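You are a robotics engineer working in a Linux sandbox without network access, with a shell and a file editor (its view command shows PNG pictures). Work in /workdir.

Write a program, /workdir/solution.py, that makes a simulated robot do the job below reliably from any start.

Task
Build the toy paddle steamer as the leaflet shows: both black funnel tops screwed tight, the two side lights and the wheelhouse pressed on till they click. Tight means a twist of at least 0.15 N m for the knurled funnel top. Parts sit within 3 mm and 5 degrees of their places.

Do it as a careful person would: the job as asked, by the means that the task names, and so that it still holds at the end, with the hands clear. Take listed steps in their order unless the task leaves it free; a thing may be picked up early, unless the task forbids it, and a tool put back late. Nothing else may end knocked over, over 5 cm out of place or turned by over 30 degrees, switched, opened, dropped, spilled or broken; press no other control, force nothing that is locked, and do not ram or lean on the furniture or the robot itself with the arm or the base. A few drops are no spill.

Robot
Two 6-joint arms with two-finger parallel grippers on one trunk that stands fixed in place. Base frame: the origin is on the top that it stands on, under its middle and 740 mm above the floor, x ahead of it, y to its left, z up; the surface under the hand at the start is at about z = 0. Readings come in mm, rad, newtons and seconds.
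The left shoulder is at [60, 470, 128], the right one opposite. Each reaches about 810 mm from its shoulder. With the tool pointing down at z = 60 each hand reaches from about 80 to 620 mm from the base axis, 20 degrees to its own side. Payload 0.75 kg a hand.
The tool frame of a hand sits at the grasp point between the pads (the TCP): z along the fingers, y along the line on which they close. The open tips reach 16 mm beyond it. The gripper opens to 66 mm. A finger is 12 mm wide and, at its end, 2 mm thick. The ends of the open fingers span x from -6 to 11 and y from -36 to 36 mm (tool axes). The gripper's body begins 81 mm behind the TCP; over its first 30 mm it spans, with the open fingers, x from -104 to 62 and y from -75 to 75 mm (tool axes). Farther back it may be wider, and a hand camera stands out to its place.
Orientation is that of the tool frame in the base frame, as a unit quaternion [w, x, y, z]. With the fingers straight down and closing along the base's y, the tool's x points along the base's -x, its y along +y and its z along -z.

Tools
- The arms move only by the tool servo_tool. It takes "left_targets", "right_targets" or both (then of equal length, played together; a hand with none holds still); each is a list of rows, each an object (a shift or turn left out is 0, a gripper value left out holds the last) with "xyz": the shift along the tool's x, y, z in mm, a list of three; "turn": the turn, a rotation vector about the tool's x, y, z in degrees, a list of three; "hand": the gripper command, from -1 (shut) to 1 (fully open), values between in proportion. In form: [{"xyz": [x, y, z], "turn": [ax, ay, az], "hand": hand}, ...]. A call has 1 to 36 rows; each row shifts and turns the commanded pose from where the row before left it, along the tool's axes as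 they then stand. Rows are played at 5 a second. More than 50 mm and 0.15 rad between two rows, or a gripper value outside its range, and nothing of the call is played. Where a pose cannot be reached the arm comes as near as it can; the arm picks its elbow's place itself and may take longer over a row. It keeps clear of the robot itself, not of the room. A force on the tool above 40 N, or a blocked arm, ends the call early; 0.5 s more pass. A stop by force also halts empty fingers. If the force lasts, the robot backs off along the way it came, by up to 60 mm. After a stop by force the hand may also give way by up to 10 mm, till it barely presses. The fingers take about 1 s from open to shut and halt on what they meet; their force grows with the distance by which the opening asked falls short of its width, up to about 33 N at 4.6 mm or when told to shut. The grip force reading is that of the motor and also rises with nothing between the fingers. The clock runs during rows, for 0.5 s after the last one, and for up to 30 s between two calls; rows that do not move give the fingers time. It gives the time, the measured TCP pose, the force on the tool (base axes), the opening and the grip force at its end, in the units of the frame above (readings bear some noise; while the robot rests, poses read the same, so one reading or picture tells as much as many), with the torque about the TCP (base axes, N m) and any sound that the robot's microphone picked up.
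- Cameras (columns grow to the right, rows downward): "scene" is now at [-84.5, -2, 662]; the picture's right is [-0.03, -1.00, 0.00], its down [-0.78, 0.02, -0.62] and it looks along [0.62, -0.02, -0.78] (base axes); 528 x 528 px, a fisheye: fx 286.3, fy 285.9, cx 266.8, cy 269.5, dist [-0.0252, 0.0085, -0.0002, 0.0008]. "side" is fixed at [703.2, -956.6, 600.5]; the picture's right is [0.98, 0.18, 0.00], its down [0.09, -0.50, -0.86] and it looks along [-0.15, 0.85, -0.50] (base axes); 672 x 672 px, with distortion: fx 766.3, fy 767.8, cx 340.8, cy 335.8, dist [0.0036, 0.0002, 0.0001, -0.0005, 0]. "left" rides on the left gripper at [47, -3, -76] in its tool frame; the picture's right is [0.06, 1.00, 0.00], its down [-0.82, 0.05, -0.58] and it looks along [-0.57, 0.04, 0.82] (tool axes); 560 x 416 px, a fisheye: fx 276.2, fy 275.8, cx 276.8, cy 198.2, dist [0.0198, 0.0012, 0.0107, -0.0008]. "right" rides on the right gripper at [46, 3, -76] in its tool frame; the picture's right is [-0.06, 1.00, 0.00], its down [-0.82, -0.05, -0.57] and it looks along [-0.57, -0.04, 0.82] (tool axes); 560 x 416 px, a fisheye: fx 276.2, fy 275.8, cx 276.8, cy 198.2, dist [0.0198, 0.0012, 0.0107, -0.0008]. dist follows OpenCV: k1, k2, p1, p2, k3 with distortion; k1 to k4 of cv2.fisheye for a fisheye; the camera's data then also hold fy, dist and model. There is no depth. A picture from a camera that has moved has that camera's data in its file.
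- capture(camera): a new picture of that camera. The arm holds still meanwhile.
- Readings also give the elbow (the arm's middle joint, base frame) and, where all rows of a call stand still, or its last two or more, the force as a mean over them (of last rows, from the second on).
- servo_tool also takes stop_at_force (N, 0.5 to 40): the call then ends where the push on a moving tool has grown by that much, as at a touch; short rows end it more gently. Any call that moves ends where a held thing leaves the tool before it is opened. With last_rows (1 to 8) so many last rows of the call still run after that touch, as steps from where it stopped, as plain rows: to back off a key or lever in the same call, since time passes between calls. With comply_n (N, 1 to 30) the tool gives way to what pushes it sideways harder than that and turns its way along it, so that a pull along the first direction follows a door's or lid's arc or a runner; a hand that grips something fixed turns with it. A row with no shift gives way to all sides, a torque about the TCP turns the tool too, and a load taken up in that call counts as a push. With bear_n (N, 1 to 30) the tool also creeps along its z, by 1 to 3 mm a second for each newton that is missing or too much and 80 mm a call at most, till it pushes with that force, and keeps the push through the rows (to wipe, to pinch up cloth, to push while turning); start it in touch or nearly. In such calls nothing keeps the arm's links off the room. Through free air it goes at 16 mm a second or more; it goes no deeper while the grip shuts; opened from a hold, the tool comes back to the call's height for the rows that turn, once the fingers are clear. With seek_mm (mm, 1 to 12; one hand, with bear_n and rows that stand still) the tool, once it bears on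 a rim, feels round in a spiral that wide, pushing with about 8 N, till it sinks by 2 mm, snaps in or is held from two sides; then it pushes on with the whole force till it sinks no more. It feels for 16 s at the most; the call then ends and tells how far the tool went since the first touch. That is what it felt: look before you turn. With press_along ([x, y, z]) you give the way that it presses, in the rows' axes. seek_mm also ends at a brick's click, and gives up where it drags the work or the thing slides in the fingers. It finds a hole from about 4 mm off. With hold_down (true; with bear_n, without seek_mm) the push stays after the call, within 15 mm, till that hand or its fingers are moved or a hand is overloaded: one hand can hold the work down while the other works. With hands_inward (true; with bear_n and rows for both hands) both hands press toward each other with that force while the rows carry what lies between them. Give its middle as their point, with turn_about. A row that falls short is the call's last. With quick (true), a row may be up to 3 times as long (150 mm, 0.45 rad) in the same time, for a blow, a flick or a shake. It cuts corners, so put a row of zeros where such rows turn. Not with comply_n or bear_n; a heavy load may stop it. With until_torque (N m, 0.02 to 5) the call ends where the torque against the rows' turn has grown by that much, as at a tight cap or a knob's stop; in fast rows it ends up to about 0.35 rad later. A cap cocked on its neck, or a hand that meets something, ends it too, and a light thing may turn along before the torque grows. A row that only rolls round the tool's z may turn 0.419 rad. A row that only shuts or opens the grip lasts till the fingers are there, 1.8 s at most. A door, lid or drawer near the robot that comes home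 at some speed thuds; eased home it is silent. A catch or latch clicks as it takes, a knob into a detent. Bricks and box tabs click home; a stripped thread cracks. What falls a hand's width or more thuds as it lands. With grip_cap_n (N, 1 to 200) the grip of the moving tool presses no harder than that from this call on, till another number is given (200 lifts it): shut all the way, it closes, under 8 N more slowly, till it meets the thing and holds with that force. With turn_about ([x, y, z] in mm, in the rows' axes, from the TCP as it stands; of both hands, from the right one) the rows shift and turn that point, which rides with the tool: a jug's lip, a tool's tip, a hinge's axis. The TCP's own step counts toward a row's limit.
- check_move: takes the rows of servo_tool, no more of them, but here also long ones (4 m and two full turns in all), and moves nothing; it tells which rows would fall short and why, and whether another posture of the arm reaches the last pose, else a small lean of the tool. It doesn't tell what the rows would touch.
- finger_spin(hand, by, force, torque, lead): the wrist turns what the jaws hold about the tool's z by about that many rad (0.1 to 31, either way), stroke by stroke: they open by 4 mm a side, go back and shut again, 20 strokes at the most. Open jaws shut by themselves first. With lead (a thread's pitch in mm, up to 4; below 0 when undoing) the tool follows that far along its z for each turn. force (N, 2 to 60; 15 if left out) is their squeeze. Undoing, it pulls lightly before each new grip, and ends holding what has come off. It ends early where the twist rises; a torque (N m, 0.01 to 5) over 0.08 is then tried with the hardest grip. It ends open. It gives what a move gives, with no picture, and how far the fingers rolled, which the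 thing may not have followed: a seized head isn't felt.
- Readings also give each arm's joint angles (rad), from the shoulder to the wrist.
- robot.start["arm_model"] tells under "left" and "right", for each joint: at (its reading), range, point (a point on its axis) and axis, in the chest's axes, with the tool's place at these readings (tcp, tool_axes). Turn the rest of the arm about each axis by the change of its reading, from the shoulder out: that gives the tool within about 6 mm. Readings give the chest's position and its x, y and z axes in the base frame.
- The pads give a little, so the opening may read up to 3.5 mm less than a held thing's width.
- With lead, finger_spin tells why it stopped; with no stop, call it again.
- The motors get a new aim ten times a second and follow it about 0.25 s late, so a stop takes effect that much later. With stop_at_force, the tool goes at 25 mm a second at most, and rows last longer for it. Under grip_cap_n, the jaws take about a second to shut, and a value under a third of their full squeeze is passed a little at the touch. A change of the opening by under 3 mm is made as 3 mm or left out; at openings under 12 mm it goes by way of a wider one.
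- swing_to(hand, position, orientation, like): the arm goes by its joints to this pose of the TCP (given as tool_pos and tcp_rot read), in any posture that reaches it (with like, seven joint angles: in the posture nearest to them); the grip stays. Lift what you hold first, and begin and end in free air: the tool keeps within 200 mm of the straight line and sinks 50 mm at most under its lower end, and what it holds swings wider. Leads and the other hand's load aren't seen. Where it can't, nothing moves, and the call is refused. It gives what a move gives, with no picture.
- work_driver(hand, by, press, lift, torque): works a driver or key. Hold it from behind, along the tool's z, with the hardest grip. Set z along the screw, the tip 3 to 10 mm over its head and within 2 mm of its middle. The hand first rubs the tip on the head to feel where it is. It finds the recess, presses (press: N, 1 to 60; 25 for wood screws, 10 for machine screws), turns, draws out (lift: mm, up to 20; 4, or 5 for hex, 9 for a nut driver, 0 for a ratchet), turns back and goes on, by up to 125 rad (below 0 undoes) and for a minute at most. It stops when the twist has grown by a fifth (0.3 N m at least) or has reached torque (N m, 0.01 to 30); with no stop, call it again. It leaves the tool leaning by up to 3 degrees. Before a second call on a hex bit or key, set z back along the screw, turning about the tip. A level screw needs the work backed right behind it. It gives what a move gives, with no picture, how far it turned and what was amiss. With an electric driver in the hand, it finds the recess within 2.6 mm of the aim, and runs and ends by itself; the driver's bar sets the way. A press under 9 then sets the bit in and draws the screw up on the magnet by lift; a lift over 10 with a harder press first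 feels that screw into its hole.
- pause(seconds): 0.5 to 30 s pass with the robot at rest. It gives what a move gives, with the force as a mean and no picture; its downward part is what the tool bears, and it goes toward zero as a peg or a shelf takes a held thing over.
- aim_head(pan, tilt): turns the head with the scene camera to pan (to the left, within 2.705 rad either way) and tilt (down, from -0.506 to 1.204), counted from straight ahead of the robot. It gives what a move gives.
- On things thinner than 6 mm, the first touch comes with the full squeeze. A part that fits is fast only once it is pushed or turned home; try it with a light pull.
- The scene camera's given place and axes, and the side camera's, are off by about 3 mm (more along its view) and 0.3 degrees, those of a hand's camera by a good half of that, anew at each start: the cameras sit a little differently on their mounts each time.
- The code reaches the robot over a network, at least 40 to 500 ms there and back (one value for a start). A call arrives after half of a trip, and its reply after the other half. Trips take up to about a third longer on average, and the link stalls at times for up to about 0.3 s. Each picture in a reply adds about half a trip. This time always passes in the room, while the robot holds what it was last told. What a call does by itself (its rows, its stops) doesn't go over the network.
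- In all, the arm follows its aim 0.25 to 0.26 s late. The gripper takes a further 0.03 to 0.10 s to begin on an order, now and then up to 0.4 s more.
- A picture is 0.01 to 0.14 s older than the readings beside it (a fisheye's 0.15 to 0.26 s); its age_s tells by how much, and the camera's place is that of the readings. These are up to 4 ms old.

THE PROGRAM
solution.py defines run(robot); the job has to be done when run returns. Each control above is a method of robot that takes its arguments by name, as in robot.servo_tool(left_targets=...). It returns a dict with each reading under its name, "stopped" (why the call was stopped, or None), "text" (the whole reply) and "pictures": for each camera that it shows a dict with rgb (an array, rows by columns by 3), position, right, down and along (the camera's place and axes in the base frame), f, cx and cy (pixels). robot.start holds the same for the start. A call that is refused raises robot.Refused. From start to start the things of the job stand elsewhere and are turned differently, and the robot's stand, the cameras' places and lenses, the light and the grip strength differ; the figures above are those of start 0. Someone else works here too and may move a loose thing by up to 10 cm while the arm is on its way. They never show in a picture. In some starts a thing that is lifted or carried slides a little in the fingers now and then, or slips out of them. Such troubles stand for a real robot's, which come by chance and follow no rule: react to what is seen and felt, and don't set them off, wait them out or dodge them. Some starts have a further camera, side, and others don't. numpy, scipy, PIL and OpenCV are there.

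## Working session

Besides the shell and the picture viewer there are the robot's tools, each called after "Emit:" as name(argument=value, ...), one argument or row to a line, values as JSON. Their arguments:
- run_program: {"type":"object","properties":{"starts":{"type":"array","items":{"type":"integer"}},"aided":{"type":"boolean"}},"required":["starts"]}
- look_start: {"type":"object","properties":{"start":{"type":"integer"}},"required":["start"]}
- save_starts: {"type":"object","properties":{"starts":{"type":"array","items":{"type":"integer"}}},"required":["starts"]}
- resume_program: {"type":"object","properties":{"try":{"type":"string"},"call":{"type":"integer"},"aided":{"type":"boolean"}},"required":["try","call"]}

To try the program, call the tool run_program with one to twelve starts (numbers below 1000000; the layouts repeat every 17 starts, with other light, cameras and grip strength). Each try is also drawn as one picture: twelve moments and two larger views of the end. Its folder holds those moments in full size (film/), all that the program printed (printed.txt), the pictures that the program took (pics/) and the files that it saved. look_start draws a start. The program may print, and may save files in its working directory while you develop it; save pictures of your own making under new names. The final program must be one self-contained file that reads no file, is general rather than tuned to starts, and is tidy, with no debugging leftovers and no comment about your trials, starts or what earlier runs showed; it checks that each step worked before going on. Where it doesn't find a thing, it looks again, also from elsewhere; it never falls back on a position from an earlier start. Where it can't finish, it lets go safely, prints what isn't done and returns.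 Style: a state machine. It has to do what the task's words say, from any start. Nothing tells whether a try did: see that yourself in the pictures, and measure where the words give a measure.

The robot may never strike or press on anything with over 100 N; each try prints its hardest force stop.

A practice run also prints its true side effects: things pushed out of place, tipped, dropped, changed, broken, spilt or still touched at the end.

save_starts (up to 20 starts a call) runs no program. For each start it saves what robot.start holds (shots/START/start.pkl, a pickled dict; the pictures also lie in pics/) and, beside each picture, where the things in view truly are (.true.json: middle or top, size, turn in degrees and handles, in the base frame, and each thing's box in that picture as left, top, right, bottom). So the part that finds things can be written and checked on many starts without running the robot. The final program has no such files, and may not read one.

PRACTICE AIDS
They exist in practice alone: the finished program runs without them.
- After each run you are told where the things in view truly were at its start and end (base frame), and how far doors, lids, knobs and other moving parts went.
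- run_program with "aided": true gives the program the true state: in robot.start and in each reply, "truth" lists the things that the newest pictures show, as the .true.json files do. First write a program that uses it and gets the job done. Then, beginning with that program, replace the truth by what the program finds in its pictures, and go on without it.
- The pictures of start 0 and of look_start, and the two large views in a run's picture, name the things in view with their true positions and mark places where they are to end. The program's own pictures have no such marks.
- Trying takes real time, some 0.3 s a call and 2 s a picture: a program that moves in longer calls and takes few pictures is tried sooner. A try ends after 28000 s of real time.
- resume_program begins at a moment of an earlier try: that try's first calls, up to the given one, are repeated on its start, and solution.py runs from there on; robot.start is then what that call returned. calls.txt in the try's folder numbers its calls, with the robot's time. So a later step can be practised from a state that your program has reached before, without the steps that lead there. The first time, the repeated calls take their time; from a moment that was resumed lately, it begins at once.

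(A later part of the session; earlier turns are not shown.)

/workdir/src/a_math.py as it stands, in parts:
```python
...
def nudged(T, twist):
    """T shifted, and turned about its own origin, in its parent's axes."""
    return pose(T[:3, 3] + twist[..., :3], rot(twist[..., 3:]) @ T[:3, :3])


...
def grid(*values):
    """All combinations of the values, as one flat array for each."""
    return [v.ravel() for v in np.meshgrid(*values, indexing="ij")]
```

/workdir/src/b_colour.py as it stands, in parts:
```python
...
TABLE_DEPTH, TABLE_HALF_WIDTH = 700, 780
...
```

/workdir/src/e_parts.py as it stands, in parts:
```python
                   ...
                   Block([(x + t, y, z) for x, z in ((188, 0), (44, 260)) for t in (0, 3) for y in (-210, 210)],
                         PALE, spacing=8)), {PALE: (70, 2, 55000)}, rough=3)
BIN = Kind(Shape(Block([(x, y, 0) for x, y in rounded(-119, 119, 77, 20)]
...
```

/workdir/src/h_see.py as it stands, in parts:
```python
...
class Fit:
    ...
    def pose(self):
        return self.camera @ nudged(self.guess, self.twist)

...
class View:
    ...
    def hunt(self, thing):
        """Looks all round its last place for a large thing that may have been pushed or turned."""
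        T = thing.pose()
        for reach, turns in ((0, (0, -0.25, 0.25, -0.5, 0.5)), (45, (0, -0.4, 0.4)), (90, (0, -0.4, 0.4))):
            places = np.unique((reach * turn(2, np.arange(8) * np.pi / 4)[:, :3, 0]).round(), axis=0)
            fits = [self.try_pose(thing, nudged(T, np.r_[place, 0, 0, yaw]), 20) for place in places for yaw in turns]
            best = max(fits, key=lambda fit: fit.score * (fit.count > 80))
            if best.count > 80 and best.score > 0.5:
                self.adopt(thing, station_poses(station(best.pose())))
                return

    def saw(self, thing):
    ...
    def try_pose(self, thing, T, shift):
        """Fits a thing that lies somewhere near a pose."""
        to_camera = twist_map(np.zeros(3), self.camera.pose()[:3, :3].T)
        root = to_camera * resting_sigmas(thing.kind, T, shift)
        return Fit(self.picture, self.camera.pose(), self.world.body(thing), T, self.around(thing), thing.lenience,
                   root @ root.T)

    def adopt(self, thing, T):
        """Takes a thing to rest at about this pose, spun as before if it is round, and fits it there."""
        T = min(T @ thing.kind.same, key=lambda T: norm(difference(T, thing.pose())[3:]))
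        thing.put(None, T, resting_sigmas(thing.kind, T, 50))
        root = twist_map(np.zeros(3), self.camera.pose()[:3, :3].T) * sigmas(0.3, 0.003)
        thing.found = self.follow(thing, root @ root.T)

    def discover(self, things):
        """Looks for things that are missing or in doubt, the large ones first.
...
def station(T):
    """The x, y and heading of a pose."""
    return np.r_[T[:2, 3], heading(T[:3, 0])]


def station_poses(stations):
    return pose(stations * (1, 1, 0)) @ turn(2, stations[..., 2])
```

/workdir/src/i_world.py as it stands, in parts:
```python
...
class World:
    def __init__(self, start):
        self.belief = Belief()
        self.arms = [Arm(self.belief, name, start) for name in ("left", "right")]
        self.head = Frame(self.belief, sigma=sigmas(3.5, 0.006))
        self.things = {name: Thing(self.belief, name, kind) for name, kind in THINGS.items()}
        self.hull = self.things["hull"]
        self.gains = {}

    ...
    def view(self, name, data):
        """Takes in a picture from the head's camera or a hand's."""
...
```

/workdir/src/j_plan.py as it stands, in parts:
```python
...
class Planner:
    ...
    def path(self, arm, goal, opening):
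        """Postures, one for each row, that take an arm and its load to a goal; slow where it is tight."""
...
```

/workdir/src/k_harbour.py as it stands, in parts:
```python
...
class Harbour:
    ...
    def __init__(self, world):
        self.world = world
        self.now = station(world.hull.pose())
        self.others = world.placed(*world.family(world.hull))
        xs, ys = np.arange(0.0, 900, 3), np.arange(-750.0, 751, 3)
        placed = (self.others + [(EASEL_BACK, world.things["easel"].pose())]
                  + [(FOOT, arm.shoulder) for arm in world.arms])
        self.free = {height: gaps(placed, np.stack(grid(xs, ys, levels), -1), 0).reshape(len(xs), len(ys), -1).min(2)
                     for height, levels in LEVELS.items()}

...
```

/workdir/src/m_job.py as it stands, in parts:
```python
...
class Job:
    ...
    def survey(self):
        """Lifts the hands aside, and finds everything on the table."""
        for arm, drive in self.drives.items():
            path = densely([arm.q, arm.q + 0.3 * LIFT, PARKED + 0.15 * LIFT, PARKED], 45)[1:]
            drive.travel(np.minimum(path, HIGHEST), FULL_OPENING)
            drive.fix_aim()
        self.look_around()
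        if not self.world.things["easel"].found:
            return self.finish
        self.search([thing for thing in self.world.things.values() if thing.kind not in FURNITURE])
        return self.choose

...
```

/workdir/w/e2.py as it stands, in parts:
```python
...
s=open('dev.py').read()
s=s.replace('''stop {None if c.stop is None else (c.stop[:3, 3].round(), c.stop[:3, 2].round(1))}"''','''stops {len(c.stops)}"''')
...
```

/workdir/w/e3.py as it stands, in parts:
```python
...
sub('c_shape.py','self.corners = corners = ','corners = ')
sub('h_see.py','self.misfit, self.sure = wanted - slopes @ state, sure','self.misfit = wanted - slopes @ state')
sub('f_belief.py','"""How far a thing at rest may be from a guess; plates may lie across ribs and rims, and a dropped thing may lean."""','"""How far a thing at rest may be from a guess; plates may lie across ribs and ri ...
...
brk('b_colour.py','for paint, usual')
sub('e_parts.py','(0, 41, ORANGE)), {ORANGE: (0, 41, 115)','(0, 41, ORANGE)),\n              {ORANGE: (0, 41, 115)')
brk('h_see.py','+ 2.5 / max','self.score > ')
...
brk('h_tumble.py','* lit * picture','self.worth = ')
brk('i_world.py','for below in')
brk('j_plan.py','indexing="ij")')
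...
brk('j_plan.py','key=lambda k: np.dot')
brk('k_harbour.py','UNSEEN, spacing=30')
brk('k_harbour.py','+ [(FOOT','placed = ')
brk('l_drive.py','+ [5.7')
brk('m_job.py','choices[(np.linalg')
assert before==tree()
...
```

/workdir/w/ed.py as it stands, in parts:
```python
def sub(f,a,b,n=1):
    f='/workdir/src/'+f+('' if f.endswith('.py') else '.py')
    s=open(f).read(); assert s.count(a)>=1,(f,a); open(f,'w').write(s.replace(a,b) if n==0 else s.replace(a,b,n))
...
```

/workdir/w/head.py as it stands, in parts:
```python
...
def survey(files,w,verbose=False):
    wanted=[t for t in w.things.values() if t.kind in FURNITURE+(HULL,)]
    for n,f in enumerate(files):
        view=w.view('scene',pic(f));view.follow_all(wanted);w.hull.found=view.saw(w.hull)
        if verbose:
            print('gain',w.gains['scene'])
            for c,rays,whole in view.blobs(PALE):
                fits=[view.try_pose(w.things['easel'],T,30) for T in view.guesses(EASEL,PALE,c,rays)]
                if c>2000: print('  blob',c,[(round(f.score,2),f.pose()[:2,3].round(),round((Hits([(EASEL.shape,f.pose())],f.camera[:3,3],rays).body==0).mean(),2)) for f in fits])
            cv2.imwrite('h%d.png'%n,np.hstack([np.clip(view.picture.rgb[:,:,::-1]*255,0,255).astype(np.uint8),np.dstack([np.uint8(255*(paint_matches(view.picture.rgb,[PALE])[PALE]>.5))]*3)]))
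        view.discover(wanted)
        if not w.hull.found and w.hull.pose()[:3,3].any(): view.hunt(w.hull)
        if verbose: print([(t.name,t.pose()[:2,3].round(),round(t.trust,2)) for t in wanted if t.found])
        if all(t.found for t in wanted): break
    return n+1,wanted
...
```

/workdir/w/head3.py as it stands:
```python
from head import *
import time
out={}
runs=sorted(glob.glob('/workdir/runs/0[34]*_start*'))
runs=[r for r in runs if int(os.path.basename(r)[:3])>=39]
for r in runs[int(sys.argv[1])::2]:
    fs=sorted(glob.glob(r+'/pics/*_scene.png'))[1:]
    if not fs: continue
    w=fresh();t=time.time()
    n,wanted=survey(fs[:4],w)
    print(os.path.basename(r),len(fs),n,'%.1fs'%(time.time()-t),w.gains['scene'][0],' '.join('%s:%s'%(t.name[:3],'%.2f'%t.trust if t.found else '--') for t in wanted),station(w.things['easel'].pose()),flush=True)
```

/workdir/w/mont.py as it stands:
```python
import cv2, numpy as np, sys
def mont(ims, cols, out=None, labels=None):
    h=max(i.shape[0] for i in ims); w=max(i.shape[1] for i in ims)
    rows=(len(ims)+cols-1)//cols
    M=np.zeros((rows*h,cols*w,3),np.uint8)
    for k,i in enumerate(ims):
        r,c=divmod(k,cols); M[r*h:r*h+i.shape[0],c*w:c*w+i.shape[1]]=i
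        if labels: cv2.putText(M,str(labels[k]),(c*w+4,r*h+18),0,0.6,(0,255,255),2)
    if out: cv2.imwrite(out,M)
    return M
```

```bash
cd /workdir/w; cat ed.py; cat > e900.py <<'E'
from ed import *
import re
def rep(f,a,b):
    p='/workdir/src/'+f;s=open(p).read();assert s.count(a)==1,(f,a,s.count(a));open(p,'w').write(s.replace(a,b))
rep('h_see.py','''            fits = [self.try_pose(thing, nudged(T, np.r_[place, 0, 0, yaw]), 20) for place in places for yaw in turns]
            best = max(fits, key=lambda fit: fit.score * (fit.count > 80))
            if best.count > 80 and best.score > 0.5:
                self.adopt(thing, station_poses(station(best.pose())))
                return
''','''            if self.pick(thing, [nudged(T, np.r_[place, 0, 0, yaw]) for place in places for yaw in turns], 20):
                return

    def sweep(self, thing):
        """Tries a large pale thing all over the near half of the table; its paint cannot be told from glare."""
        x, y = grid(np.arange(40, TABLE_DEPTH / 2, 75), np.arange(-400, 401, 80))
        self.pick(thing, pose(np.c_[x, y, 0 * x]), 35)

    def pick(self, thing, poses, shift):
        """Adopts the best fit of a large thing near any of the poses, and tells whether one was good enough."""
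        best = max((self.try_pose(thing, T, shift) for T in poses), key=lambda fit: fit.score * (fit.count > 80))
        good = best.count > 80 and best.score > 0.5
        if good:
            self.adopt(thing, station_poses(station(best.pose())))
        return good
''')
rep('e_parts.py',"PALE, spacing=8)), {PALE: (70, 2, 55000)}, rough=3)","PALE, spacing=8)), {}, rough=3)")
rep('m_job.py','''            view.discover(wanted)
            if not world.hull.found and''','''            view.discover(wanted)
            if not world.easel.found:
                view.sweep(world.easel)
            if not world.hull.found and''')
rep('m_job.py','self.world.things["easel"].found','self.world.easel.found')
rep('k_harbour.py','world.things["easel"].pose()','world.easel.pose()')
rep('i_world.py','''        self.hull = self.things["hull"]
''','''        self.hull, self.easel = self.things["hull"], self.things["easel"]
''')
E
python e900.py; sed -i 's/        if not w.hull.found and w.hull.pose/        if not w.easel.found: view.sweep(w.easel)\n&/' head.py; grep -n '"easel"' ../src/*.py; sed -n 36,42p ../src/k_harbour.py
(python head3.py 0 > h3a.txt &  python head3.py 1 > h3b.txt; wait); cat h3a.txt h3b.txt | sort | cut -c1-150
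```

```text
def sub(f,a,b,n=1):
    f='/workdir/src/'+f+('' if f.endswith('.py') else '.py')
    s=open(f).read(); assert s.count(a)>=1,(f,a); open(f,'w').write(s.replace(a,b) if n==0 else s.replace(a,b,n))
def cut(f,a,b,new):
    f='/workdir/src/'+f+('' if f.endswith('.py') else '.py')
    s=open(f).read(); i=s.index(a); j=s.index(b,i) if b else len(s); open(f,'w').write(s[:i]+new+s[j:])
../src/e_parts.py:150:    "hull": HULL, "big tray": BIG_TRAY, "small tray": SMALL_TRAY, "easel": EASEL, "first bin": BIN, "second bin": BIN,
../src/i_world.py:13:        self.hull, self.easel = self.things["hull"], self.things["easel"]
        self.now = station(world.hull.pose())
        self.others = world.placed(*world.family(world.hull))
        xs, ys = np.arange(0.0, 900, 3), np.arange(-750.0, 751, 3)
        placed = (self.others + [(EASEL_BACK, world.easel.pose())]
                  + [(FOOT, arm.shoulder) for arm in world.arms])
        self.free = {height: gaps(placed, np.stack(grid(xs, ys, levels), -1), 0).reshape(len(xs), len(ys), -1).min(2)
                     for height, levels in LEVELS.items()}
039_start60 1 1 3.3s [1.07 1.01 0.96] hul:0.59 big:0.43 sma:0.73 eas:0.00 fir:0.44 sec:0.48 [91.9  91.32  0.  ]
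039_start61 1 1 4.8s [1.   0.99 0.97] hul:0.59 big:0.43 sma:0.75 eas:0.00 fir:0.53 sec:0.47 [103.75  25.45  -0.02]
039_start62 1 1 3.4s [1.   1.02 1.04] hul:0.61 big:0.57 sma:0.72 eas:0.00 fir:0.42 sec:0.48 [110.42 149.25  -0.02]
039_start63 1 1 3.5s [0.91 0.95 0.99] hul:0.56 big:0.34 sma:0.68 eas:0.00 fir:0.54 sec:0.45 [97.63 10.08  0.01]
039_start65 1 1 7.7s [1.03 1.03 1.05] hul:0.49 big:0.43 sma:0.61 eas:0.00 fir:0.46 sec:0.42 [ 88.24 -70.49   0.07]
039_start66 1 1 4.3s [1.01 1.   1.  ] hul:0.51 big:0.37 sma:0.65 eas:0.00 fir:0.49 sec:0.46 [99.54 40.62  0.06]
039_start68 1 1 4.4s [1.05 1.04 1.04] hul:0.58 big:0.37 sma:0.70 eas:0.00 fir:0.46 sec:0.50 [119.59  34.96  -0.17]
039_start69 1 1 4.2s [0.91 0.92 0.92] hul:0.59 big:0.42 sma:0.73 eas:0.00 fir:0.49 sec:0.40 [125.8   25.86  -0.09]
039_start74 1 1 3.6s [0.95 0.95 0.95] hul:0.61 big:0.43 sma:0.66 eas:0.00 fir:0.52 sec:0.47 [ 83.22 -32.73  -0.08]
039_start75 1 1 3.4s [1.13 1.1  1.11] hul:0.59 big:0.40 sma:0.68 eas:0.00 fir:0.49 sec:0.46 [109.53  42.7   -0.12]
039_start76 1 1 3.2s [1.29 1.26 1.26] hul:0.65 big:0.48 sma:0.67 eas:0.00 fir:0.44 sec:0.51 [102.84  27.46  -0.1 ]
039_start84 2 1 4.0s [1.33 1.28 1.26] hul:0.64 big:0.41 sma:0.76 eas:0.00 fir:0.59 sec:0.45 [153.64 -42.22  -0.02]
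040_start101 1 1 3.8s [0.97 0.99 1.  ] hul:0.60 big:-- sma:0.75 eas:0.00 fir:0.48 sec:0.37 [161.47 -45.84  -0.03]
040_start85 1 1 3.7s [1.15 1.1  1.06] hul:0.54 big:0.39 sma:0.72 eas:0.00 fir:0.44 sec:0.51 [121.78  38.04  -0.16]
040_start86 1 1 3.6s [1.08 1.02 0.98] hul:0.59 big:0.40 sma:0.75 eas:0.00 fir:0.53 sec:0.43 [121.28  24.85  -0.09]
040_start87 1 1 3.3s [0.97 0.98 0.98] hul:0.63 big:0.42 sma:0.65 eas:0.00 fir:0.46 sec:0.41 [ 121.85 -182.91    0.03]
040_start88 1 1 3.3s [0.92 0.96 0.98] hul:0.52 big:0.35 sma:0.68 eas:0.00 fir:0.44 sec:0.45 [102.67   2.93  -0.11]
040_start89 1 1 3.8s [1.03 0.99 0.98] hul:0.54 big:0.38 sma:0.76 eas:0.00 fir:0.52 sec:0.53 [113.68  11.12  -0.06]
040_start91 1 1 3.2s [1.06 1.06 1.09] hul:0.62 big:0.49 sma:0.69 eas:0.00 fir:0.49 sec:0.52 [ 85.95 -38.98  -0.07]
040_start92 1 1 3.2s [1.11 1.14 1.16] hul:0.56 big:0.36 sma:0.73 eas:0.00 fir:0.45 sec:0.35 [106.08  46.69  -0.13]
040_start93 1 1 3.5s [1.07 1.04 1.05] hul:0.62 big:0.49 sma:0.68 eas:0.00 fir:0.40 sec:0.49 [105.99  25.06  -0.1 ]
040_start94 1 1 3.5s [1.06 1.07 1.08] hul:0.52 big:0.41 sma:0.66 eas:0.00 fir:0.38 sec:0.45 [97.86 97.87 -0.  ]
040_start96 1 1 3.4s [1.07 1.04 1.03] hul:0.63 big:0.56 sma:0.66 eas:0.00 fir:0.52 sec:0.47 [108.65 146.49  -0.02]
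040_start98 1 1 3.9s [0.99 1.   1.02] hul:0.57 big:0.39 sma:0.68 eas:0.00 fir:0.49 sec:0.41 [150.8  -24.18   0.01]
041_start102 1 1 3.3s [0.93 0.91 0.88] hul:0.50 big:0.42 sma:0.70 eas:0.00 fir:0.52 sec:0.53 [120.28  40.09  -0.16]
041_start103 4 1 6.0s [0.68 0.68 0.68] hul:0.51 big:0.34 sma:0.69 eas:0.00 fir:0.43 sec:0.51 [124.69  25.21  -0.08]
041_start104 1 1 3.4s [0.98 1.   0.98] hul:0.66 big:0.33 sma:0.70 eas:0.00 fir:0.50 sec:0.51 [ 121.64 -182.36    0.03]
041_start105 1 1 4.6s [0.95 0.95 0.96] hul:0.61 big:0.37 sma:0.75 eas:0.00 fir:0.44 sec:0.47 [97.56 10.62 -0.1 ]
041_start106 1 1 3.2s [1.09 1.07 1.05] hul:0.52 big:0.36 sma:0.75 eas:0.00 fir:0.48 sec:0.45 [116.75  13.08  -0.05]
041_start107 1 1 4.0s [1.11 1.1  1.09] hul:0.62 big:0.35 sma:0.74 eas:0.00 fir:0.53 sec:0.51 [106.43 -66.41  -0.07]
041_start108 2 1 4.1s [0.76 0.78 0.79] hul:0.56 big:0.42 sma:0.64 eas:0.00 fir:0.43 sec:0.37 [ 92.5  -38.41  -0.08]
041_start109 1 1 5.9s [1.19 1.16 1.14] hul:0.58 big:0.40 sma:0.69 eas:0.00 fir:0.41 sec:0.44 [108.95  47.41  -0.13]
041_start110 1 1 3.4s [0.87 0.88 0.88] hul:0.64 big:0.48 sma:0.65 eas:0.00 fir:0.48 sec:0.52 [107.38  28.21  -0.09]
041_start111 1 1 4.6s [0.99 0.99 0.99] hul:0.57 big:0.38 sma:0.71 eas:0.00 fir:0.43 sec:0.45 [90.05 90.02 -0.  ]
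041_start112 1 1 4.5s [0.9  0.95 0.98] hul:0.60 big:0.42 sma:0.76 eas:0.00 fir:0.45 sec:0.46 [104.23  23.18  -0.01]
041_start113 1 1 3.4s [1.01 1.03 1.05] hul:0.65 big:0.61 sma:0.71 eas:0.00 fir:0.42 sec:0.42 [109.01 149.88  -0.02]
```

```bash
cd /workdir; sed -n 140,598p src/m_job.py
```

```text
        return self.choose

    def choose(self):
        """Takes up the leaflet's next step, moving the hull first if it lies badly."""
        world = self.world
        if not self.todo or self.tries >= MOST_TRIES:
            return self.finish
        self.tries += 1
        self.planner.restless = np.clip(self.tries - 3, 0, 3)
        self.part.lenience = min(0.04 * (self.tries - 1), MOST_LENIENCE)
        if not world.hull.found:
            self.look_around()
        self.search([world.hull, self.part])
        if not (world.hull.found and self.part.found):
            return self.finish
        if self.tows < MOST_TOWS:
            self.carry, self.course, self.berths = Harbour(world).plan(self.planner, self.todo, self.stalled)
            if self.carry:
                return self.tow
        return self.inspect

    def tow(self):
        """Lifts the hull and carries it along its course."""
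        arm, drive, hull = self.arm, self.drive, self.world.hull
        self.tows, self.tries = self.tows + 1, self.tries - 1
        self.grasp()
        hull.put(arm.tool, inverse(arm.tool.pose()) @ hull.pose(), sigmas(1, 0.01))
        self.stalled = not self.stalled
        with suppress(Setback):
            drive.slide(raised(arm.tool.pose(), self.course[0, 2, 3]), 4)
            drive.settle(self.course[0] @ inverse(hull.local), 2, tries=2)
            self.steer(self.berths[-1])
            self.stalled = False
        return self.moor

    def progress(self):
        """The number of the pose on its course that the hull is nearest to."""
        off = (self.course - self.world.hull.pose())[:, :2] * (100, 0, 0, 1)
        return np.linalg.norm(off, axis=(1, 2)).argmin()

    def steer(self, berth):
        """Takes the hull along its course to hang over a berth."""
        arm, here = self.arm, self.progress()
        poses = self.course[here + 1:berth + 1] if berth > here else self.course[berth:here][::-1]
        if len(poses):
            self.drive.travel(densely([arm.q, *arm.angles(poses @ inverse(self.world.hull.local))], 14)[1:])

    def land(self, berth):
        """Looks how the hull hangs in the fingers, and lowers it over a berth till it is just off the table."""
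        hull, over = self.world.hull, self.course[berth]
        hull.loosen(sigmas(0.5, (0.01, 0.01, 0.02)), self.arm.tool.pose()[:3, :3].T)
        self.look(self.arm)
        for sink in np.linspace(0, over[2, 3] - 6, 3):
            self.drive.settle(raised(over, -sink) @ inverse(hull.local), 2, tries=2)

    def moor(self):
        """Sets the hull down at the nearest berth; where it lands on something, it is taken to another."""
        arm, drive, hull = self.arm, self.drive, self.world.hull
        for _ in range(3):
            berth = min(self.berths, key=lambda berth: abs(berth - self.progress()))
            with suppress(Setback):
                self.steer(berth)
                self.land(berth)
                break
            self.berths = [other for other in self.berths if abs(other - berth) > 2 or other == 0]
            with suppress(Setback):
                drive.slide(raised(arm.tool.pose(), self.course[0, 2, 3] - hull.pose()[2, 3]), 4)
        lowered = raised(arm.tool.pose(), -2 - hull.pose()[2, 3])
        hull.put(None, station_poses(station(hull.pose())), sigmas((6, 6, 0.3), (0.003, 0.003, 0.1)))
        drive.slide(lowered, 3, free=False)
        self.let_go()
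        self.look(arm)
        return self.choose

    def inspect(self):
        """Has a good look at the part, and plans how to carry it."""
        part = self.part
        view = self.look_at(apply(part.pose(), part.kind.shape.centre), 120 + 0.7 * part.kind.shape.radius)
        if view and part.found:
            view.reconsider(part)
        if not (view and view.saw(part)):
            part.found = part.found and self.tries % 3 != 0
            return self.choose
        if not self.step.fastening and view.saw_boat(part) and self.world.seated(self.step):
            return self.tick_off
        self.carry = self.planner.carry(self.step)
        if self.carry:
            return self.take
        seatable = any(self.planner.seat_costs(arm, self.step).min() < BRUSHING_COST for arm in self.world.arms)
        loose = part.parent is None and part.kind is not MAST
        return self.rake if seatable and loose and self.tries > 1 else self.choose

    def rake(self):
        """Sweeps a part that no grip can get at out into the open, with the tips of the shut fingers."""
        part = self.part
        arm, start, sweep = self.planner.raking(part)
        if arm is None:
            return self.choose
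        drive, before = self.drives[arm], part.pose()
        self.go_to(arm, raised(start, 35), FULL_OPENING)
        missed = self.look(arm).missed(part)
        shift = (part.pose() - before)[:3, 3]
        if missed or norm(shift) > 12:
            return self.choose
        start = pose(shift) @ start
        drive.fingers(0)
        drive.settle(raised(start, 8), 1.2)
        drive.slide(raised(start, -1), 3, free=False)
        drive.slide(pose(sweep) @ raised(start, -1), 4, free=False)
        swept = pose(sweep - RUN_UP * unit(sweep)) @ part.pose()
        part.put(None, swept, resting_sigmas(part.kind, swept, 10))
        self.world.doubt_trays()
        drive.slide(raised(arm.tool.pose(), 35), 5, free=False)
        return self.choose

    def grasp(self):
        """Closes the hand on the thing to be carried, if it is still where it was."""
        arm, drive, carry, thing = self.arm, self.drive, self.carry, self.carry.thing
        planned = thing.pose() @ carry.grip
        self.go_to(arm, backed(planned, thing.kind.hover), FULL_OPENING)
        missed = self.look(arm).missed(thing)
        twist = difference(thing.pose() @ carry.grip, planned)
        if missed or norm(twist[:3]) > 12 or norm(twist[3:]) > 0.2:
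            raise Setback("the thing is not where it was")
        target = thing.pose() @ carry.grip
        drive.slide(backed(target, 18), opening=opened(carry.width, SPARE_TO_TAKE))
        drive.settle(backed(target, 18), 1.5)
        self.planner.shunned.append(target)
        drive.slide(target, 5)
        drive.settle(target, 0.9, tries=4)
        if drive.miss(target, TIP) > 3.5:
            raise Setback("the hand does not get to the thing")
        drive.fingers(0)
        if abs(arm.width + 1.3 - carry.width) > 2.2:
            raise Setback("the fingers did not close on the thing alone")
        self.planner.shunned.pop()

    def take(self):
        """Picks the part up; one that is on its peg or thread already is only gripped anew."""
        arm, part = self.arm, self.part
        rise, tray = self.planner.rise(part), self.world.tray_wall_under(part)
        self.grasp()
        self.drive.heard, self.fast = "", False
        if part.rides_on(self.world.hull):
            return self.press if self.step.fastening == PRESSED else self.wind_back
        hold = inverse(arm.tool.pose()) @ part.pose()
        pinch = apply(hold @ self.carry.grip, TIP)
        part.put(arm.tool, pose((0, -pinch[1], 0)) @ hold @ self.carry.spin, sigmas((1, 0.4, 1), 0.025))
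        arm.held, part.handled = part, True
        self.lifted_from, self.hold = arm.tool.pose(), None
        self.drive.slide(raised(self.lifted_from, rise))
        view = self.check_hold(1)
        if tray and view.left_its_place(tray):
            return self.put_back
        return self.set_down if self.carry.stops else self.insert

    def put_back(self):
        """Leaves a part where it was, as its tray has come along with it."""
        self.tries += MOST_TRIES // 2
        self.world.doubt_trays()
        self.drive.slide(raised(self.lifted_from, -2), 3, free=False)
        self.part.put(None, self.part.pose(), sigmas(2, 0.03))
        self.let_go()
        return self.choose

    def bring(self, goals, rise, care=0):
        """Carries the held part to hang over one of its goals, and returns that goal's pose and tilt."""
        arm = self.arm
        for goal, tilt in self.planner.placings(arm, goals, rise, care):
            with suppress(NoPath):
                self.hold = arm.held.local
                self.go_to(arm, raised(goal @ tilt, rise) @ inverse(self.hold))
                return goal, tilt
        raise Setback("the part cannot be placed with this grip")

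    def check_hold(self, doubt):
        """Looks at the held part, which may have slid down or swung round in the fingers."""
        arm, part = self.arm, self.arm.held
        if arm.width < self.carry.width - 6:
            raise Setback("the part has left the fingers")
        part.loosen(doubt * sigmas((0.3, 0.1, 0.3), (0.005, 0.03, 0.005)))
        part.loosen(doubt * sigmas((0, 0, 0.6), (0, 0, 0.07 * (part.kind is MAST))), arm.tool.pose()[:3, :3].T)
        view = self.look(arm)
        if self.hold is not None and norm(difference(part.local, self.hold)[3:]) > MOST_SWING:
            raise Setback("the part has swung round since the move was planned")
        return view

    def let_go(self):
        """Stops pushing, opens the fingers and backs off."""
        arm = self.arm
        self.drive.push(arm.tool.pose()[:3, 3], 0)
        self.drive.fingers(opened(arm.width + 1.5, SPARE_TO_LEAVE))
        arm.held = None
        self.drive.slide(backed(arm.tool.pose(), self.carry.thing.kind.hover), 7)

    def set_down(self):
        """Sets the part down on the table, to take it again with a better grip."""
        arm, part = self.arm, self.part
        stops = self.carry.stops or [(stop, 0) for stop in self.planner.stops(part)]
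        goal, tilt = self.bring([(stop, tilt, cost + extra) for stop, cost in stops
                                 for tilt, extra in part.kind.landings(stop)], 25)
        self.check_hold(1)
        tool = goal @ tilt @ inverse(part.local)
        with suppress(Setback):
            self.drive.slide(raised(tool, 5))
            self.drive.settle(raised(tool, 5), 1.5, tries=2)
            self.drive.slide(raised(tool, -1.5), 3, free=False)
        part.put(None, goal, resting_sigmas(part.kind, goal, 3))
        self.let_go()
        self.look(arm)
        return self.choose

    def insert(self):
        """Lowers the part to its seat; where it lands on a rim, it is lifted and tried a little to one side."""
        drive, step = self.drive, self.step
        seat = self.world.seat(step)
        goals = [(raised(seat, drop), UPRIGHT, drop / 8) for drop in sorted({0, step.drop / 2, step.drop})]
        goal, _ = self.bring(goals, step.slide + 14, step.care)
        drop = goal[2, 3] - seat[2, 3]
        self.fit = inverse(seat) @ raised(goal, -drop)
        end = step.slide - 3 if step.fastening else drop
        rim = step.slide
        for number, peck in enumerate(PECKS):
            self.line_up(rim, peck, 0.3 if number else 1)
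            if self.lower(rim, end):
                return {PRESSED: self.press, SCREWED: self.start_thread}.get(step.fastening, self.release)
            rim = min(self.height(), step.slide)
            drive.slide(raised(self.arm.tool.pose(), rim + 6 - self.height()), free=False)
        raise Setback("the part does not go in")

    def tool_at(self, height):
        """The tool's pose with the held part so far above its seat."""
        return raised(self.world.seat(self.step) @ self.fit, height) @ inverse(self.part.local)

    def height(self):
        return self.part.pose()[2, 3] - self.world.seat(self.step)[2, 3]

    def find_boat(self):
        """Swings a large part aside for a look at the boat that it hides."""
        over = self.tool_at(self.step.slide + 14)
        self.drive.slide(over)
        self.drive.slide(self.planner.peek(self.arm, over), 12)
        seen = self.look(self.arm).saw_boat()
        self.drive.slide(over, 12)
        return seen

    def line_up(self, rim, peck, doubt):
        """Looks and corrects, till the part hangs just over the rim that it has to pass.

        A peck shifts it along the line of sight, where the camera tells least, and across it.
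        """
        drive, hidden = self.drive, self.part.kind.large
        seen = hidden and (rim < self.step.slide - 6 or self.find_boat())
        for _ in range(4):
            seen = self.check_hold(doubt).saw_boat() or hidden and seen
            foot, doubt = self.part.local[:3, 3], 0.3
            if not seen or drive.miss(self.tool_at(self.height()), foot) > 25:
                raise Setback("the boat is not where it was")
            if drive.miss(self.tool_at(rim + 6), foot) < 2.5:
                break
            drive.settle(self.tool_at(max(rim + 6, self.height() - 15)), 1.5, foot, 2)
            drive.settle(self.tool_at(rim + 6), 1.5, foot, 3)
        sight = heading((self.part.pose() - self.arm.camera.pose())[:3, 3])
        target = pose(apply(turn(2, sight), (*peck, 0))) @ self.tool_at(rim + 2.5)
        drive.slide(target)
        drive.settle(target, 0.5, foot)
        if drive.miss(target, foot) > 3:
            raise Setback("the hand does not get to the seat")

    def lower(self, rim, end):
        """Follows the part down to a height; False if it sticks on the way, or has only given in the fingers."""
        drive = self.drive
        home = end + np.clip((self.step.slide - end) / 3, 1.5, 3)
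        wanted = max(rim - 5, end - 1.5)
        drive.slide(raised(self.arm.tool.pose(), wanted - self.height()), 3, free=False)
        while True:
            if self.height() > max(wanted + 3, end + 1.5):
                drive.push(self.part.pose()[:3, 3], 5)
            if self.height() > max(wanted + 3, home) and not self.coax():
                return False
            if self.height() < home:
                self.check_hold(1)
                return self.height() < home + 2
            wanted = max(end - 1.5, self.height() - np.clip(10 * drive.give(), 6, 20))
            drive.slide(self.tool_at(wanted), 5, free=False)

    def coax(self):
        """Rubs the part about on the rim that it bears on, and tells whether it has sunk."""
        stuck = self.height()
        for aside in (0, 5, -5, -5, 5):
            self.drive.rub(self.part.pose()[:3, 3], aside)
            if self.height() < stuck - 1.5:
                break
        self.check_hold(1)
        return self.height() < stuck - 1.5

    def bear_down(self):
        """Leans on the part, harder and harder, till it clicks or the hand slides past it."""
        drive, part = self.drive, self.part
        home = raised(self.arm.tool.pose(), -self.height())
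        with suppress(Setback):
            for force in PRESSES:
                off = (self.arm.tool.pose() - home)[:3, 3]
                if drive.clicked() or norm(off[:2]) > 5 or off[2] < -2.5:
                    break
                drive.push(part.pose()[:3, 3], force)
        drive.push(part.pose()[:3, 3], 1)
        self.fast = drive.clicked()

    def press(self):
        """Presses the held part on till it clicks."""
        self.bear_down()
        return self.release

    def on_peg(self):
        off = (self.part.pose() - self.world.seat(self.step))[:3, 3]
        return self.step.fastening == PRESSED and norm(off[:2]) < 3 and off[2] < self.step.slide

    def thumb(self):
        """Presses a part that stands on its peg without having clicked, with the fingertips astride its crown."""
        arm, drive, part = self.arm, self.drive, self.part
        if self.look(arm).saw(part) and self.on_peg():
            axes = arm.tool.pose()[:3, :3]
            nail = TIP - (4 * np.clip(10 * axes[2, 0], -1, 1), 0, 0)
            tool = pose(apply(part.pose(), part.kind.shape.high * UP), axes) @ pose(-nail)
            drive.fingers(0.4 * self.carry.width)
            drive.slide(raised(tool, 8))
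            drive.settle(raised(tool, 5), 0.8, nail)
            drive.slide(raised(tool, -2), 3, free=False)
            self.bear_down()
            drive.slide(backed(arm.tool.pose(), 25), 7)
        return self.verify

    def start_thread(self):
        """Gives the top its first turn; from then on it is a part of the boat."""
        arm, drive, part = self.arm, self.drive, self.part
        drive.push(part.pose()[:3, 3], 5)
        drive.roll(np.clip(STROKE - arm.q[5], 0.1, 1))
        part.put(self.world.hull, raised(self.step.seat, self.height()), sigmas((0.3, 0.3, 1), 0.003))
        arm.held = None
        return self.wind_back

    def wind_back(self):
        """Opens the fingers, rolls back, and takes the top lightly about its middle."""
        arm, drive, part, hull = self.arm, self.drive, self.part, self.world.hull
        self.strokes += 1
        if self.strokes % MOST_STROKES == 0:
            raise Setback("the top does not get tight")
        drive.push(part.pose()[:3, 3], 0)
        drive.fingers(opened(self.carry.width, SPARE_TO_TAKE))
        drive.roll(-STROKE - 0.1 - arm.q[5])
        drive.roll(0.1)
        hull.loosen(sigmas((1.5, 1.5, 0), (0, 0, 0.02)))
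        part.loosen(sigmas((0, 0, 0.7), 0))
        view = self.look(arm)
        target = pose(part.pose()[:3, 3] + 16 * UP) @ turn(2, heading(-arm.tool.pose()[:3, 0])) @ DOWN
        if not (view.saw(part) or view.saw_boat()) or drive.miss(target, AXLE) > 6:
            raise Setback("the top is not between the fingers")
        drive.settle(target, 0.7, AXLE, 4)
        drive.fingers(0, LIGHT_GRIP)
        return self.screw

    def screw(self):
        """Turns the top down by one stroke, in short pieces near its seat, where the light grip slips."""
        arm, drive, part = self.arm, self.drive, self.part
        drive.push(part.pose()[:3, 3], 3)
        while arm.q[5] < STROKE - 0.2:
            angle = np.clip(min(2 * np.pi * (self.height() - 1.2) / PITCH, STROKE - arm.q[5]), 0.25, 1.3)
            if abs(arm.width + 1 - self.carry.width) > 3:
                raise Setback("the fingers are not on the top")
            if drive.roll(angle) > SNUG_TWIST:
                return self.tighten
            part.local = raised(part.local, -PITCH * angle / (2 * np.pi))
        return self.wind_back

    def tighten(self):
        """Grips the top hard, leans on it so that the boat stays put, and turns it till the twist is enough."""
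        drive = self.drive
        drive.fingers(0)
        drive.push(self.part.pose()[:3, 3], 10)
        for _ in range(12):
            twist = drive.roll(0.025)
            if twist > TIGHT_TWIST:
                break
        if twist < TIGHT_TWIST:
            return self.wind_back
        if self.height() > 2.5:
            raise Setback("the top binds above its seat")
        self.fast = True
        return self.release

    def release(self):
        """Lets go of the part at its seat."""
        step = self.step
        proud = step.fastening == PRESSED and not self.fast
        self.part.put(self.world.things[step.base], raised(step.seat, proud * step.slide / 2),
                      sigmas(0.3, 0.003) if self.fast else sigmas((1, 1, 3), (0.025, 0.025, 0.06)))
        self.world.hull.loosen(sigmas((2, 2, 0), (0, 0, 0.02)))
        self.let_go()
        return self.thumb if proud else self.verify

    def verify(self):
        """Looks whether the part sits right; if it is not even on its peg, it counts as a loose thing again."""
        world, part, step = self.world, self.part, self.step
        view = self.look(self.arm)
        for _ in range(3):
            shown = view and view.saw(part) and view.saw_boat(part)
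            if self.fast if step.fastening else shown and world.seated(step):
                return self.tick_off
            part.loosen(sigmas((1, 1, 3), 0.03))
            view = self.look_at(apply(part.pose(), part.kind.shape.centre), 110 + 0.5 * part.kind.shape.radius)
        part.found = bool(view and view.saw(part))
        if not (part.found and self.on_peg()):
            part.put(None, part.pose(), sigmas(2, 0.03))
        return self.choose

    def tick_off(self):
        """Counts the step as done, and the part as a part of the boat."""
        self.part.put(self.world.things[self.step.base], self.step.seat, sigmas((0.4, 0.4, 0.3), 0.004))
        self.todo.pop(0)
        self.tries = self.tows = self.strokes = 0
        self.eyes, self.planner.shunned = [], []
        return self.choose

    def recover(self):
        """Gets the hand clear after a setback; a part that it still holds is tried again, or else set down."""
        self.setbacks += 1
        if self.setbacks > MOST_SETBACKS:
            return self.finish
        self.world.doubt_trays()
        if self.carry is None:
            return self.choose
        world, arm, part = self.world, self.arm, self.arm.held
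        if part and arm.width < self.carry.width - 6:
            part.put(None, part.pose(), 0)
            part.found, arm.held = False, None
        if arm.held is None:
            if arm.width < FULL_OPENING - 1:
                self.let_go()
            return self.choose
        self.tries += 1
        self.drive.slide(raised(arm.tool.pose(), self.planner.rise(part)), 5)
        if not self.look(arm).saw_boat():
            self.look_around()
        return self.insert if not self.carry.stops and self.tries % 3 and world.hull.found else self.set_down

    def finish(self):
        """Sets down what is still held, takes the hands away, and tells what is left undone."""
        if self.carry and self.arm.held:
            with suppress(Setback):
                self.set_down()
        for arm in self.world.arms:
            with suppress(Setback):
                self.park(arm)
        if self.todo:
            print("Not done:", ", ".join(step.part for step in self.todo))


def run(robot):
```

Emit:
save_starts(
  starts=[300,301,302,303,304,305,306,307,308,309,310,311,312,313,314,315,316,317,318,319],
)

```text
shots/300: start.pkl, pics/000_scene.true.json, pics/000_right.true.json, pics/000_left.true.json, pics/000_side.true.json
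shots/301: start.pkl, pics/000_scene.true.json, pics/000_right.true.json, pics/000_left.true.json, pics/000_side.true.json
shots/302: start.pkl, pics/000_scene.true.json, pics/000_right.true.json, pics/000_left.true.json, pics/000_side.true.json
shots/303: start.pkl, pics/000_scene.true.json, pics/000_right.true.json, pics/000_left.true.json, pics/000_side.true.json
shots/304: start.pkl, pics/000_scene.true.json, pics/000_right.true.json, pics/000_left.true.json, pics/000_side.true.json
shots/305: start.pkl, pics/000_scene.true.json, pics/000_right.true.json, pics/000_left.true.json, pics/000_side.true.json
shots/306: start.pkl, pics/000_scene.true.json, pics/000_right.true.json, pics/000_left.true.json, pics/000_side.true.json
shots/307: start.pkl, pics/000_scene.true.json, pics/000_right.true.json, pics/000_left.true.json, pics/000_side.true.json
shots/308: start.pkl, pics/000_scene.true.json, pics/000_right.true.json, pics/000_left.true.json, pics/000_side.true.json
shots/309: start.pkl, pics/000_scene.true.json, pics/000_right.true.json, pics/000_left.true.json, pics/000_side.true.json
shots/310: start.pkl, pics/000_scene.true.json, pics/000_right.true.json, pics/000_left.true.json, pics/000_side.true.json
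shots/311: start.pkl, pics/000_scene.true.json, pics/000_right.true.json, pics/000_left.true.json, pics/000_side.true.json
shots/312: start.pkl, pics/000_scene.true.json, pics/000_right.true.json, pics/000_left.true.json, pics/000_side.true.json
shots/313: start.pkl, pics/000_scene.true.json, pics/000_right.true.json, pics/000_left.true.json, pics/000_side.true.json
shots/314: start.pkl, pics/000_scene.true.json, pics/000_right.true.json, pics/000_left.true.json, pics/000_side.true.json
shots/315: start.pkl, pics/000_scene.true.json, pics/000_right.true.json, pics/000_left.true.json, pics/000_side.true.json
shots/316: start.pkl, pics/000_scene.true.json, pics/000_right.true.json, pics/000_left.true.json, pics/000_side.true.json
shots/317: start.pkl, pics/000_scene.true.json, pics/000_right.true.json, pics/000_left.true.json, pics/000_side.true.json
shots/318: start.pkl, pics/000_scene.true.json, pics/000_right.true.json, pics/000_left.true.json, pics/000_side.true.json
shots/319: start.pkl, pics/000_scene.true.json, pics/000_right.true.json, pics/000_left.true.json, pics/000_side.true.json
```

```bash
cd /workdir; grep -n "trust" src/*.py | cut -c1-140
```

```text
src/f_belief.py:81:        self.found, self.handled, self.trust = False, False, 0.0
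src/h_see.py:156:            thing.trust += 0.5 * (fit.score - thing.trust)
src/h_see.py:187:            self.discover([thing for thing in things if not thing.found or thing.parent is None and thing.trust < 0.68
src/h_see.py:322:                                                                   key=lambda thing: -thing.trust * thing.found)
src/h_see.py:328:                    if fit is None or thing.found and fit.score < thing.trust + 0.1:
src/h_see.py:332:                        thing.trust = fit.score
src/h_tumble.py:78:        thing.trust = fit.score
```

Emit:
save_starts(
  starts=[320,321,322,323,324,325,326,327,328,329,330,331,332,333,334,335,336,337,338,339],
)

```text
shots/320: start.pkl, pics/000_scene.true.json, pics/000_right.true.json, pics/000_left.true.json, pics/000_side.true.json
shots/321: start.pkl, pics/000_scene.true.json, pics/000_right.true.json, pics/000_left.true.json, pics/000_side.true.json
shots/322: start.pkl, pics/000_scene.true.json, pics/000_right.true.json, pics/000_left.true.json, pics/000_side.true.json
shots/323: start.pkl, pics/000_scene.true.json, pics/000_right.true.json, pics/000_left.true.json, pics/000_side.true.json
shots/324: start.pkl, pics/000_scene.true.json, pics/000_right.true.json, pics/000_left.true.json, pics/000_side.true.json
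shots/325: start.pkl, pics/000_scene.true.json, pics/000_right.true.json, pics/000_left.true.json, pics/000_side.true.json
shots/326: start.pkl, pics/000_scene.true.json, pics/000_right.true.json, pics/000_left.true.json, pics/000_side.true.json
shots/327: start.pkl, pics/000_scene.true.json, pics/000_right.true.json, pics/000_left.true.json, pics/000_side.true.json
shots/328: start.pkl, pics/000_scene.true.json, pics/000_right.true.json, pics/000_left.true.json, pics/000_side.true.json
shots/329: start.pkl, pics/000_scene.true.json, pics/000_right.true.json, pics/000_left.true.json, pics/000_side.true.json
shots/330: start.pkl, pics/000_scene.true.json, pics/000_right.true.json, pics/000_left.true.json, pics/000_side.true.json
shots/331: start.pkl, pics/000_scene.true.json, pics/000_right.true.json, pics/000_left.true.json, pics/000_side.true.json
shots/332: start.pkl, pics/000_scene.true.json, pics/000_right.true.json, pics/000_left.true.json, pics/000_side.true.json
shots/333: start.pkl, pics/000_scene.true.json, pics/000_right.true.json, pics/000_left.true.json, pics/000_side.true.json
shots/334: start.pkl, pics/000_scene.true.json, pics/000_right.true.json, pics/000_left.true.json, pics/000_side.true.json
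shots/335: start.pkl, pics/000_scene.true.json, pics/000_right.true.json, pics/000_left.true.json, pics/000_side.true.json
shots/336: start.pkl, pics/000_scene.true.json, pics/000_right.true.json, pics/000_left.true.json, pics/000_side.true.json
shots/337: start.pkl, pics/000_scene.true.json, pics/000_right.true.json, pics/000_left.true.json, pics/000_side.true.json
shots/338: start.pkl, pics/000_scene.true.json, pics/000_right.true.json, pics/000_left.true.json, pics/000_side.true.json
shots/339: start.pkl, pics/000_scene.true.json, pics/000_right.true.json, pics/000_left.true.json, pics/000_side.true.json
```

Emit:
save_starts(
  starts=[340,341,342,343,344,345,346,347,348,349,350,351,352,353,354,355,356,357,358,359],
)

```text
shots/340: start.pkl, pics/000_scene.true.json, pics/000_right.true.json, pics/000_left.true.json, pics/000_side.true.json
shots/341: start.pkl, pics/000_scene.true.json, pics/000_right.true.json, pics/000_left.true.json, pics/000_side.true.json
shots/342: start.pkl, pics/000_scene.true.json, pics/000_right.true.json, pics/000_left.true.json, pics/000_side.true.json
shots/343: start.pkl, pics/000_scene.true.json, pics/000_right.true.json, pics/000_left.true.json, pics/000_side.true.json
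shots/344: start.pkl, pics/000_scene.true.json, pics/000_right.true.json, pics/000_left.true.json, pics/000_side.true.json
shots/345: start.pkl, pics/000_scene.true.json, pics/000_right.true.json, pics/000_left.true.json, pics/000_side.true.json
shots/346: start.pkl, pics/000_scene.true.json, pics/000_right.true.json, pics/000_left.true.json, pics/000_side.true.json
shots/347: start.pkl, pics/000_scene.true.json, pics/000_right.true.json, pics/000_left.true.json, pics/000_side.true.json
shots/348: start.pkl, pics/000_scene.true.json, pics/000_right.true.json, pics/000_left.true.json, pics/000_side.true.json
shots/349: start.pkl, pics/000_scene.true.json, pics/000_right.true.json, pics/000_left.true.json, pics/000_side.true.json
shots/350: start.pkl, pics/000_scene.true.json, pics/000_right.true.json, pics/000_left.true.json, pics/000_side.true.json
shots/351: start.pkl, pics/000_scene.true.json, pics/000_right.true.json, pics/000_left.true.json, pics/000_side.true.json
shots/352: start.pkl, pics/000_scene.true.json, pics/000_right.true.json, pics/000_left.true.json, pics/000_side.true.json
shots/353: start.pkl, pics/000_scene.true.json, pics/000_right.true.json, pics/000_left.true.json, pics/000_side.true.json
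shots/354: start.pkl, pics/000_scene.true.json, pics/000_right.true.json, pics/000_left.true.json, pics/000_side.true.json
shots/355: start.pkl, pics/000_scene.true.json, pics/000_right.true.json, pics/000_left.true.json, pics/000_side.true.json
shots/356: start.pkl, pics/000_scene.true.json, pics/000_right.true.json, pics/000_left.true.json, pics/000_side.true.json
shots/357: start.pkl, pics/000_scene.true.json, pics/000_right.true.json, pics/000_left.true.json, pics/000_side.true.json
shots/358: start.pkl, pics/000_scene.true.json, pics/000_right.true.json, pics/000_left.true.json, pics/000_side.true.json
shots/359: start.pkl, pics/000_scene.true.json, pics/000_right.true.json, pics/000_left.true.json, pics/000_side.true.json
```

```bash
cd /workdir/w; cat > light.py <<'E'
import glob,os,cv2,numpy as np
rows=[]
def stats(d):
    out=[]
    for c in('scene','left','right'):
        f=d+'/pics/000_%s.png'%c
        if not os.path.exists(f): return None
        im=cv2.imread(f)[:,:,::-1].astype(np.float32)/255
        roi=im[260:440,110:420] if c=='scene' else im[40:260,120:440]
        g=cv2.cvtColor(roi,cv2.COLOR_RGB2GRAY)
        hsv=cv2.cvtColor(roi,cv2.COLOR_RGB2HSV)
        wood=(hsv[...,0]>10)&(hsv[...,0]<50)&(hsv[...,1]>.15)
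        m=np.median(roi[wood],0) if wood.sum()>500 else np.median(roi.reshape(-1,3),0)
        noise=np.median(np.abs(g-cv2.medianBlur(g,3)))*255
        out.append((m[1],(roi.max(2)>.98).mean(),m[0]/m[2],np.mean(np.abs(g-cv2.medianBlur(g,3)))*255))
    return np.array(out)
new={int(os.path.basename(d)):stats(d) for d in glob.glob('/workdir/shots/*') if int(os.path.basename(d))>=200}
old={int(d.split('start')[-1]):stats(d) for d in sorted(glob.glob('/workdir/runs/0[234]*_start*'))}
old={k:v for k,v in old.items() if v is not None}
np.set_printoptions(precision=2,suppress=True,linewidth=200)
print(len(old),len(new))
for i,name in enumerate(('level','blown','red/blue','noise')):
    for j,c in enumerate(('scene','left','right')):
        for lab,S in(('run',old),('new',new)):
            o=sorted(S,key=lambda k:S[k][j,i])
            print(name,c,lab,' '.join('%d:%.2f'%(k,S[k][j,i]) for k in o[:3]),'...',' '.join('%d:%.2f'%(k,S[k][j,i]) for k in o[-5:]))
E
python light.py
```

```text
36 79
level scene run 75:0.27 76:0.29 84:0.30 ... 101:0.42 88:0.44 108:0.45 110:0.47 103:0.64
level scene new 302:0.24 208:0.27 214:0.29 ... 357:0.43 308:0.45 321:0.45 351:0.46 311:0.50
level left run 89:0.30 106:0.32 76:0.33 ... 92:0.44 75:0.45 65:0.45 102:0.46 105:0.47
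level left new 341:0.32 356:0.33 214:0.33 ... 338:0.47 348:0.49 350:0.49 321:0.51 309:0.62
level right run 92:0.35 60:0.36 86:0.36 ... 94:0.45 102:0.47 63:0.47 84:0.49 111:0.50
level right new 341:0.31 335:0.33 218:0.34 ... 321:0.49 308:0.49 318:0.50 315:0.50 351:0.51
blown scene run 62:0.00 65:0.00 68:0.00 ... 108:0.01 63:0.01 112:0.01 110:0.03 103:0.35
blown scene new 308:0.00 358:0.00 354:0.00 ... 311:0.01 216:0.01 357:0.01 332:0.02 351:0.02
blown left run 60:0.00 62:0.00 63:0.00 ... 75:0.00 111:0.00 65:0.00 105:0.01 93:0.03
blown left new 308:0.00 356:0.00 341:0.00 ... 338:0.01 304:0.01 321:0.02 350:0.03 309:0.20
blown right run 60:0.00 61:0.00 69:0.00 ... 85:0.01 89:0.01 63:0.01 84:0.03 111:0.04
blown right new 358:0.00 356:0.00 341:0.00 ... 332:0.02 351:0.02 349:0.02 333:0.03 318:0.03
red/blue scene run 96:1.77 87:1.79 108:1.80 ... 92:2.08 76:2.08 62:2.08 111:2.09 84:2.10
red/blue scene new 310:1.73 200:1.76 202:1.78 ... 355:2.14 333:2.16 349:2.22 313:2.27 341:2.28
red/blue left run 87:1.70 85:1.71 110:1.79 ... 91:2.27 69:2.28 106:2.31 63:2.35 93:3.36
red/blue left new 217:1.56 311:1.58 308:1.62 ... 205:2.17 303:2.18 320:2.19 341:2.20 208:2.22
red/blue right run 102:1.64 74:1.72 108:1.74 ... 112:2.14 62:2.14 61:2.14 103:2.17 89:2.19
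red/blue right new 324:1.66 346:1.70 312:1.72 ... 216:2.23 218:2.24 316:2.24 330:2.28 353:2.58
noise scene run 108:0.95 96:0.97 92:1.01 ... 68:1.91 89:1.92 110:2.10 63:2.14 112:2.30
noise scene new 334:0.70 339:0.79 346:0.84 ... 205:2.19 347:2.24 351:2.41 309:2.44 332:2.82
noise left run 107:0.46 87:0.46 104:0.47 ... 75:1.28 69:1.38 84:1.42 88:1.45 101:1.54
noise left new 325:0.43 318:0.48 305:0.51 ... 353:1.38 207:1.38 339:1.44 319:1.50 203:1.67
noise right run 88:0.44 107:0.48 85:0.54 ... 102:1.37 101:1.50 91:1.51 106:1.52 66:1.98
noise right new 208:0.35 340:0.40 320:0.46 ... 214:1.45 353:1.63 212:1.80 217:1.88 336:2.59
```

```bash
cd /workdir/w; cat m.py | head -20; S=/workdir/shots; python m.py 3 0.8 $S/309/pics/000_left.png $S/309/pics/000_right.png $S/309/pics/000_scene.png $S/336/pics/000_right.png $S/353/pics/000_right.png $S/302/pics/000_scene.png; python -c "print([(s,s%17) for s in (103,309,302,336,332,353,217,341,311,351,208,318)])"
```

```text
import sys,cv2
sys.path.insert(0,'/workdir/w')
from mont import mont
# usage: m.py cols scale files...
cols=int(sys.argv[1]);k=float(sys.argv[2])
mont([cv2.resize(cv2.imread(f),None,fx=k,fy=k,interpolation=cv2.INTER_AREA) for f in sys.argv[3:]],cols,'/workdir/w/t.png',[f.split('start')[-1][:-4] for f in sys.argv[3:]])
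[(103, 1), (309, 3), (302, 13), (336, 13), (332, 9), (353, 13), (217, 13), (341, 1), (311, 5), (351, 11), (208, 4), (318, 12)]
```

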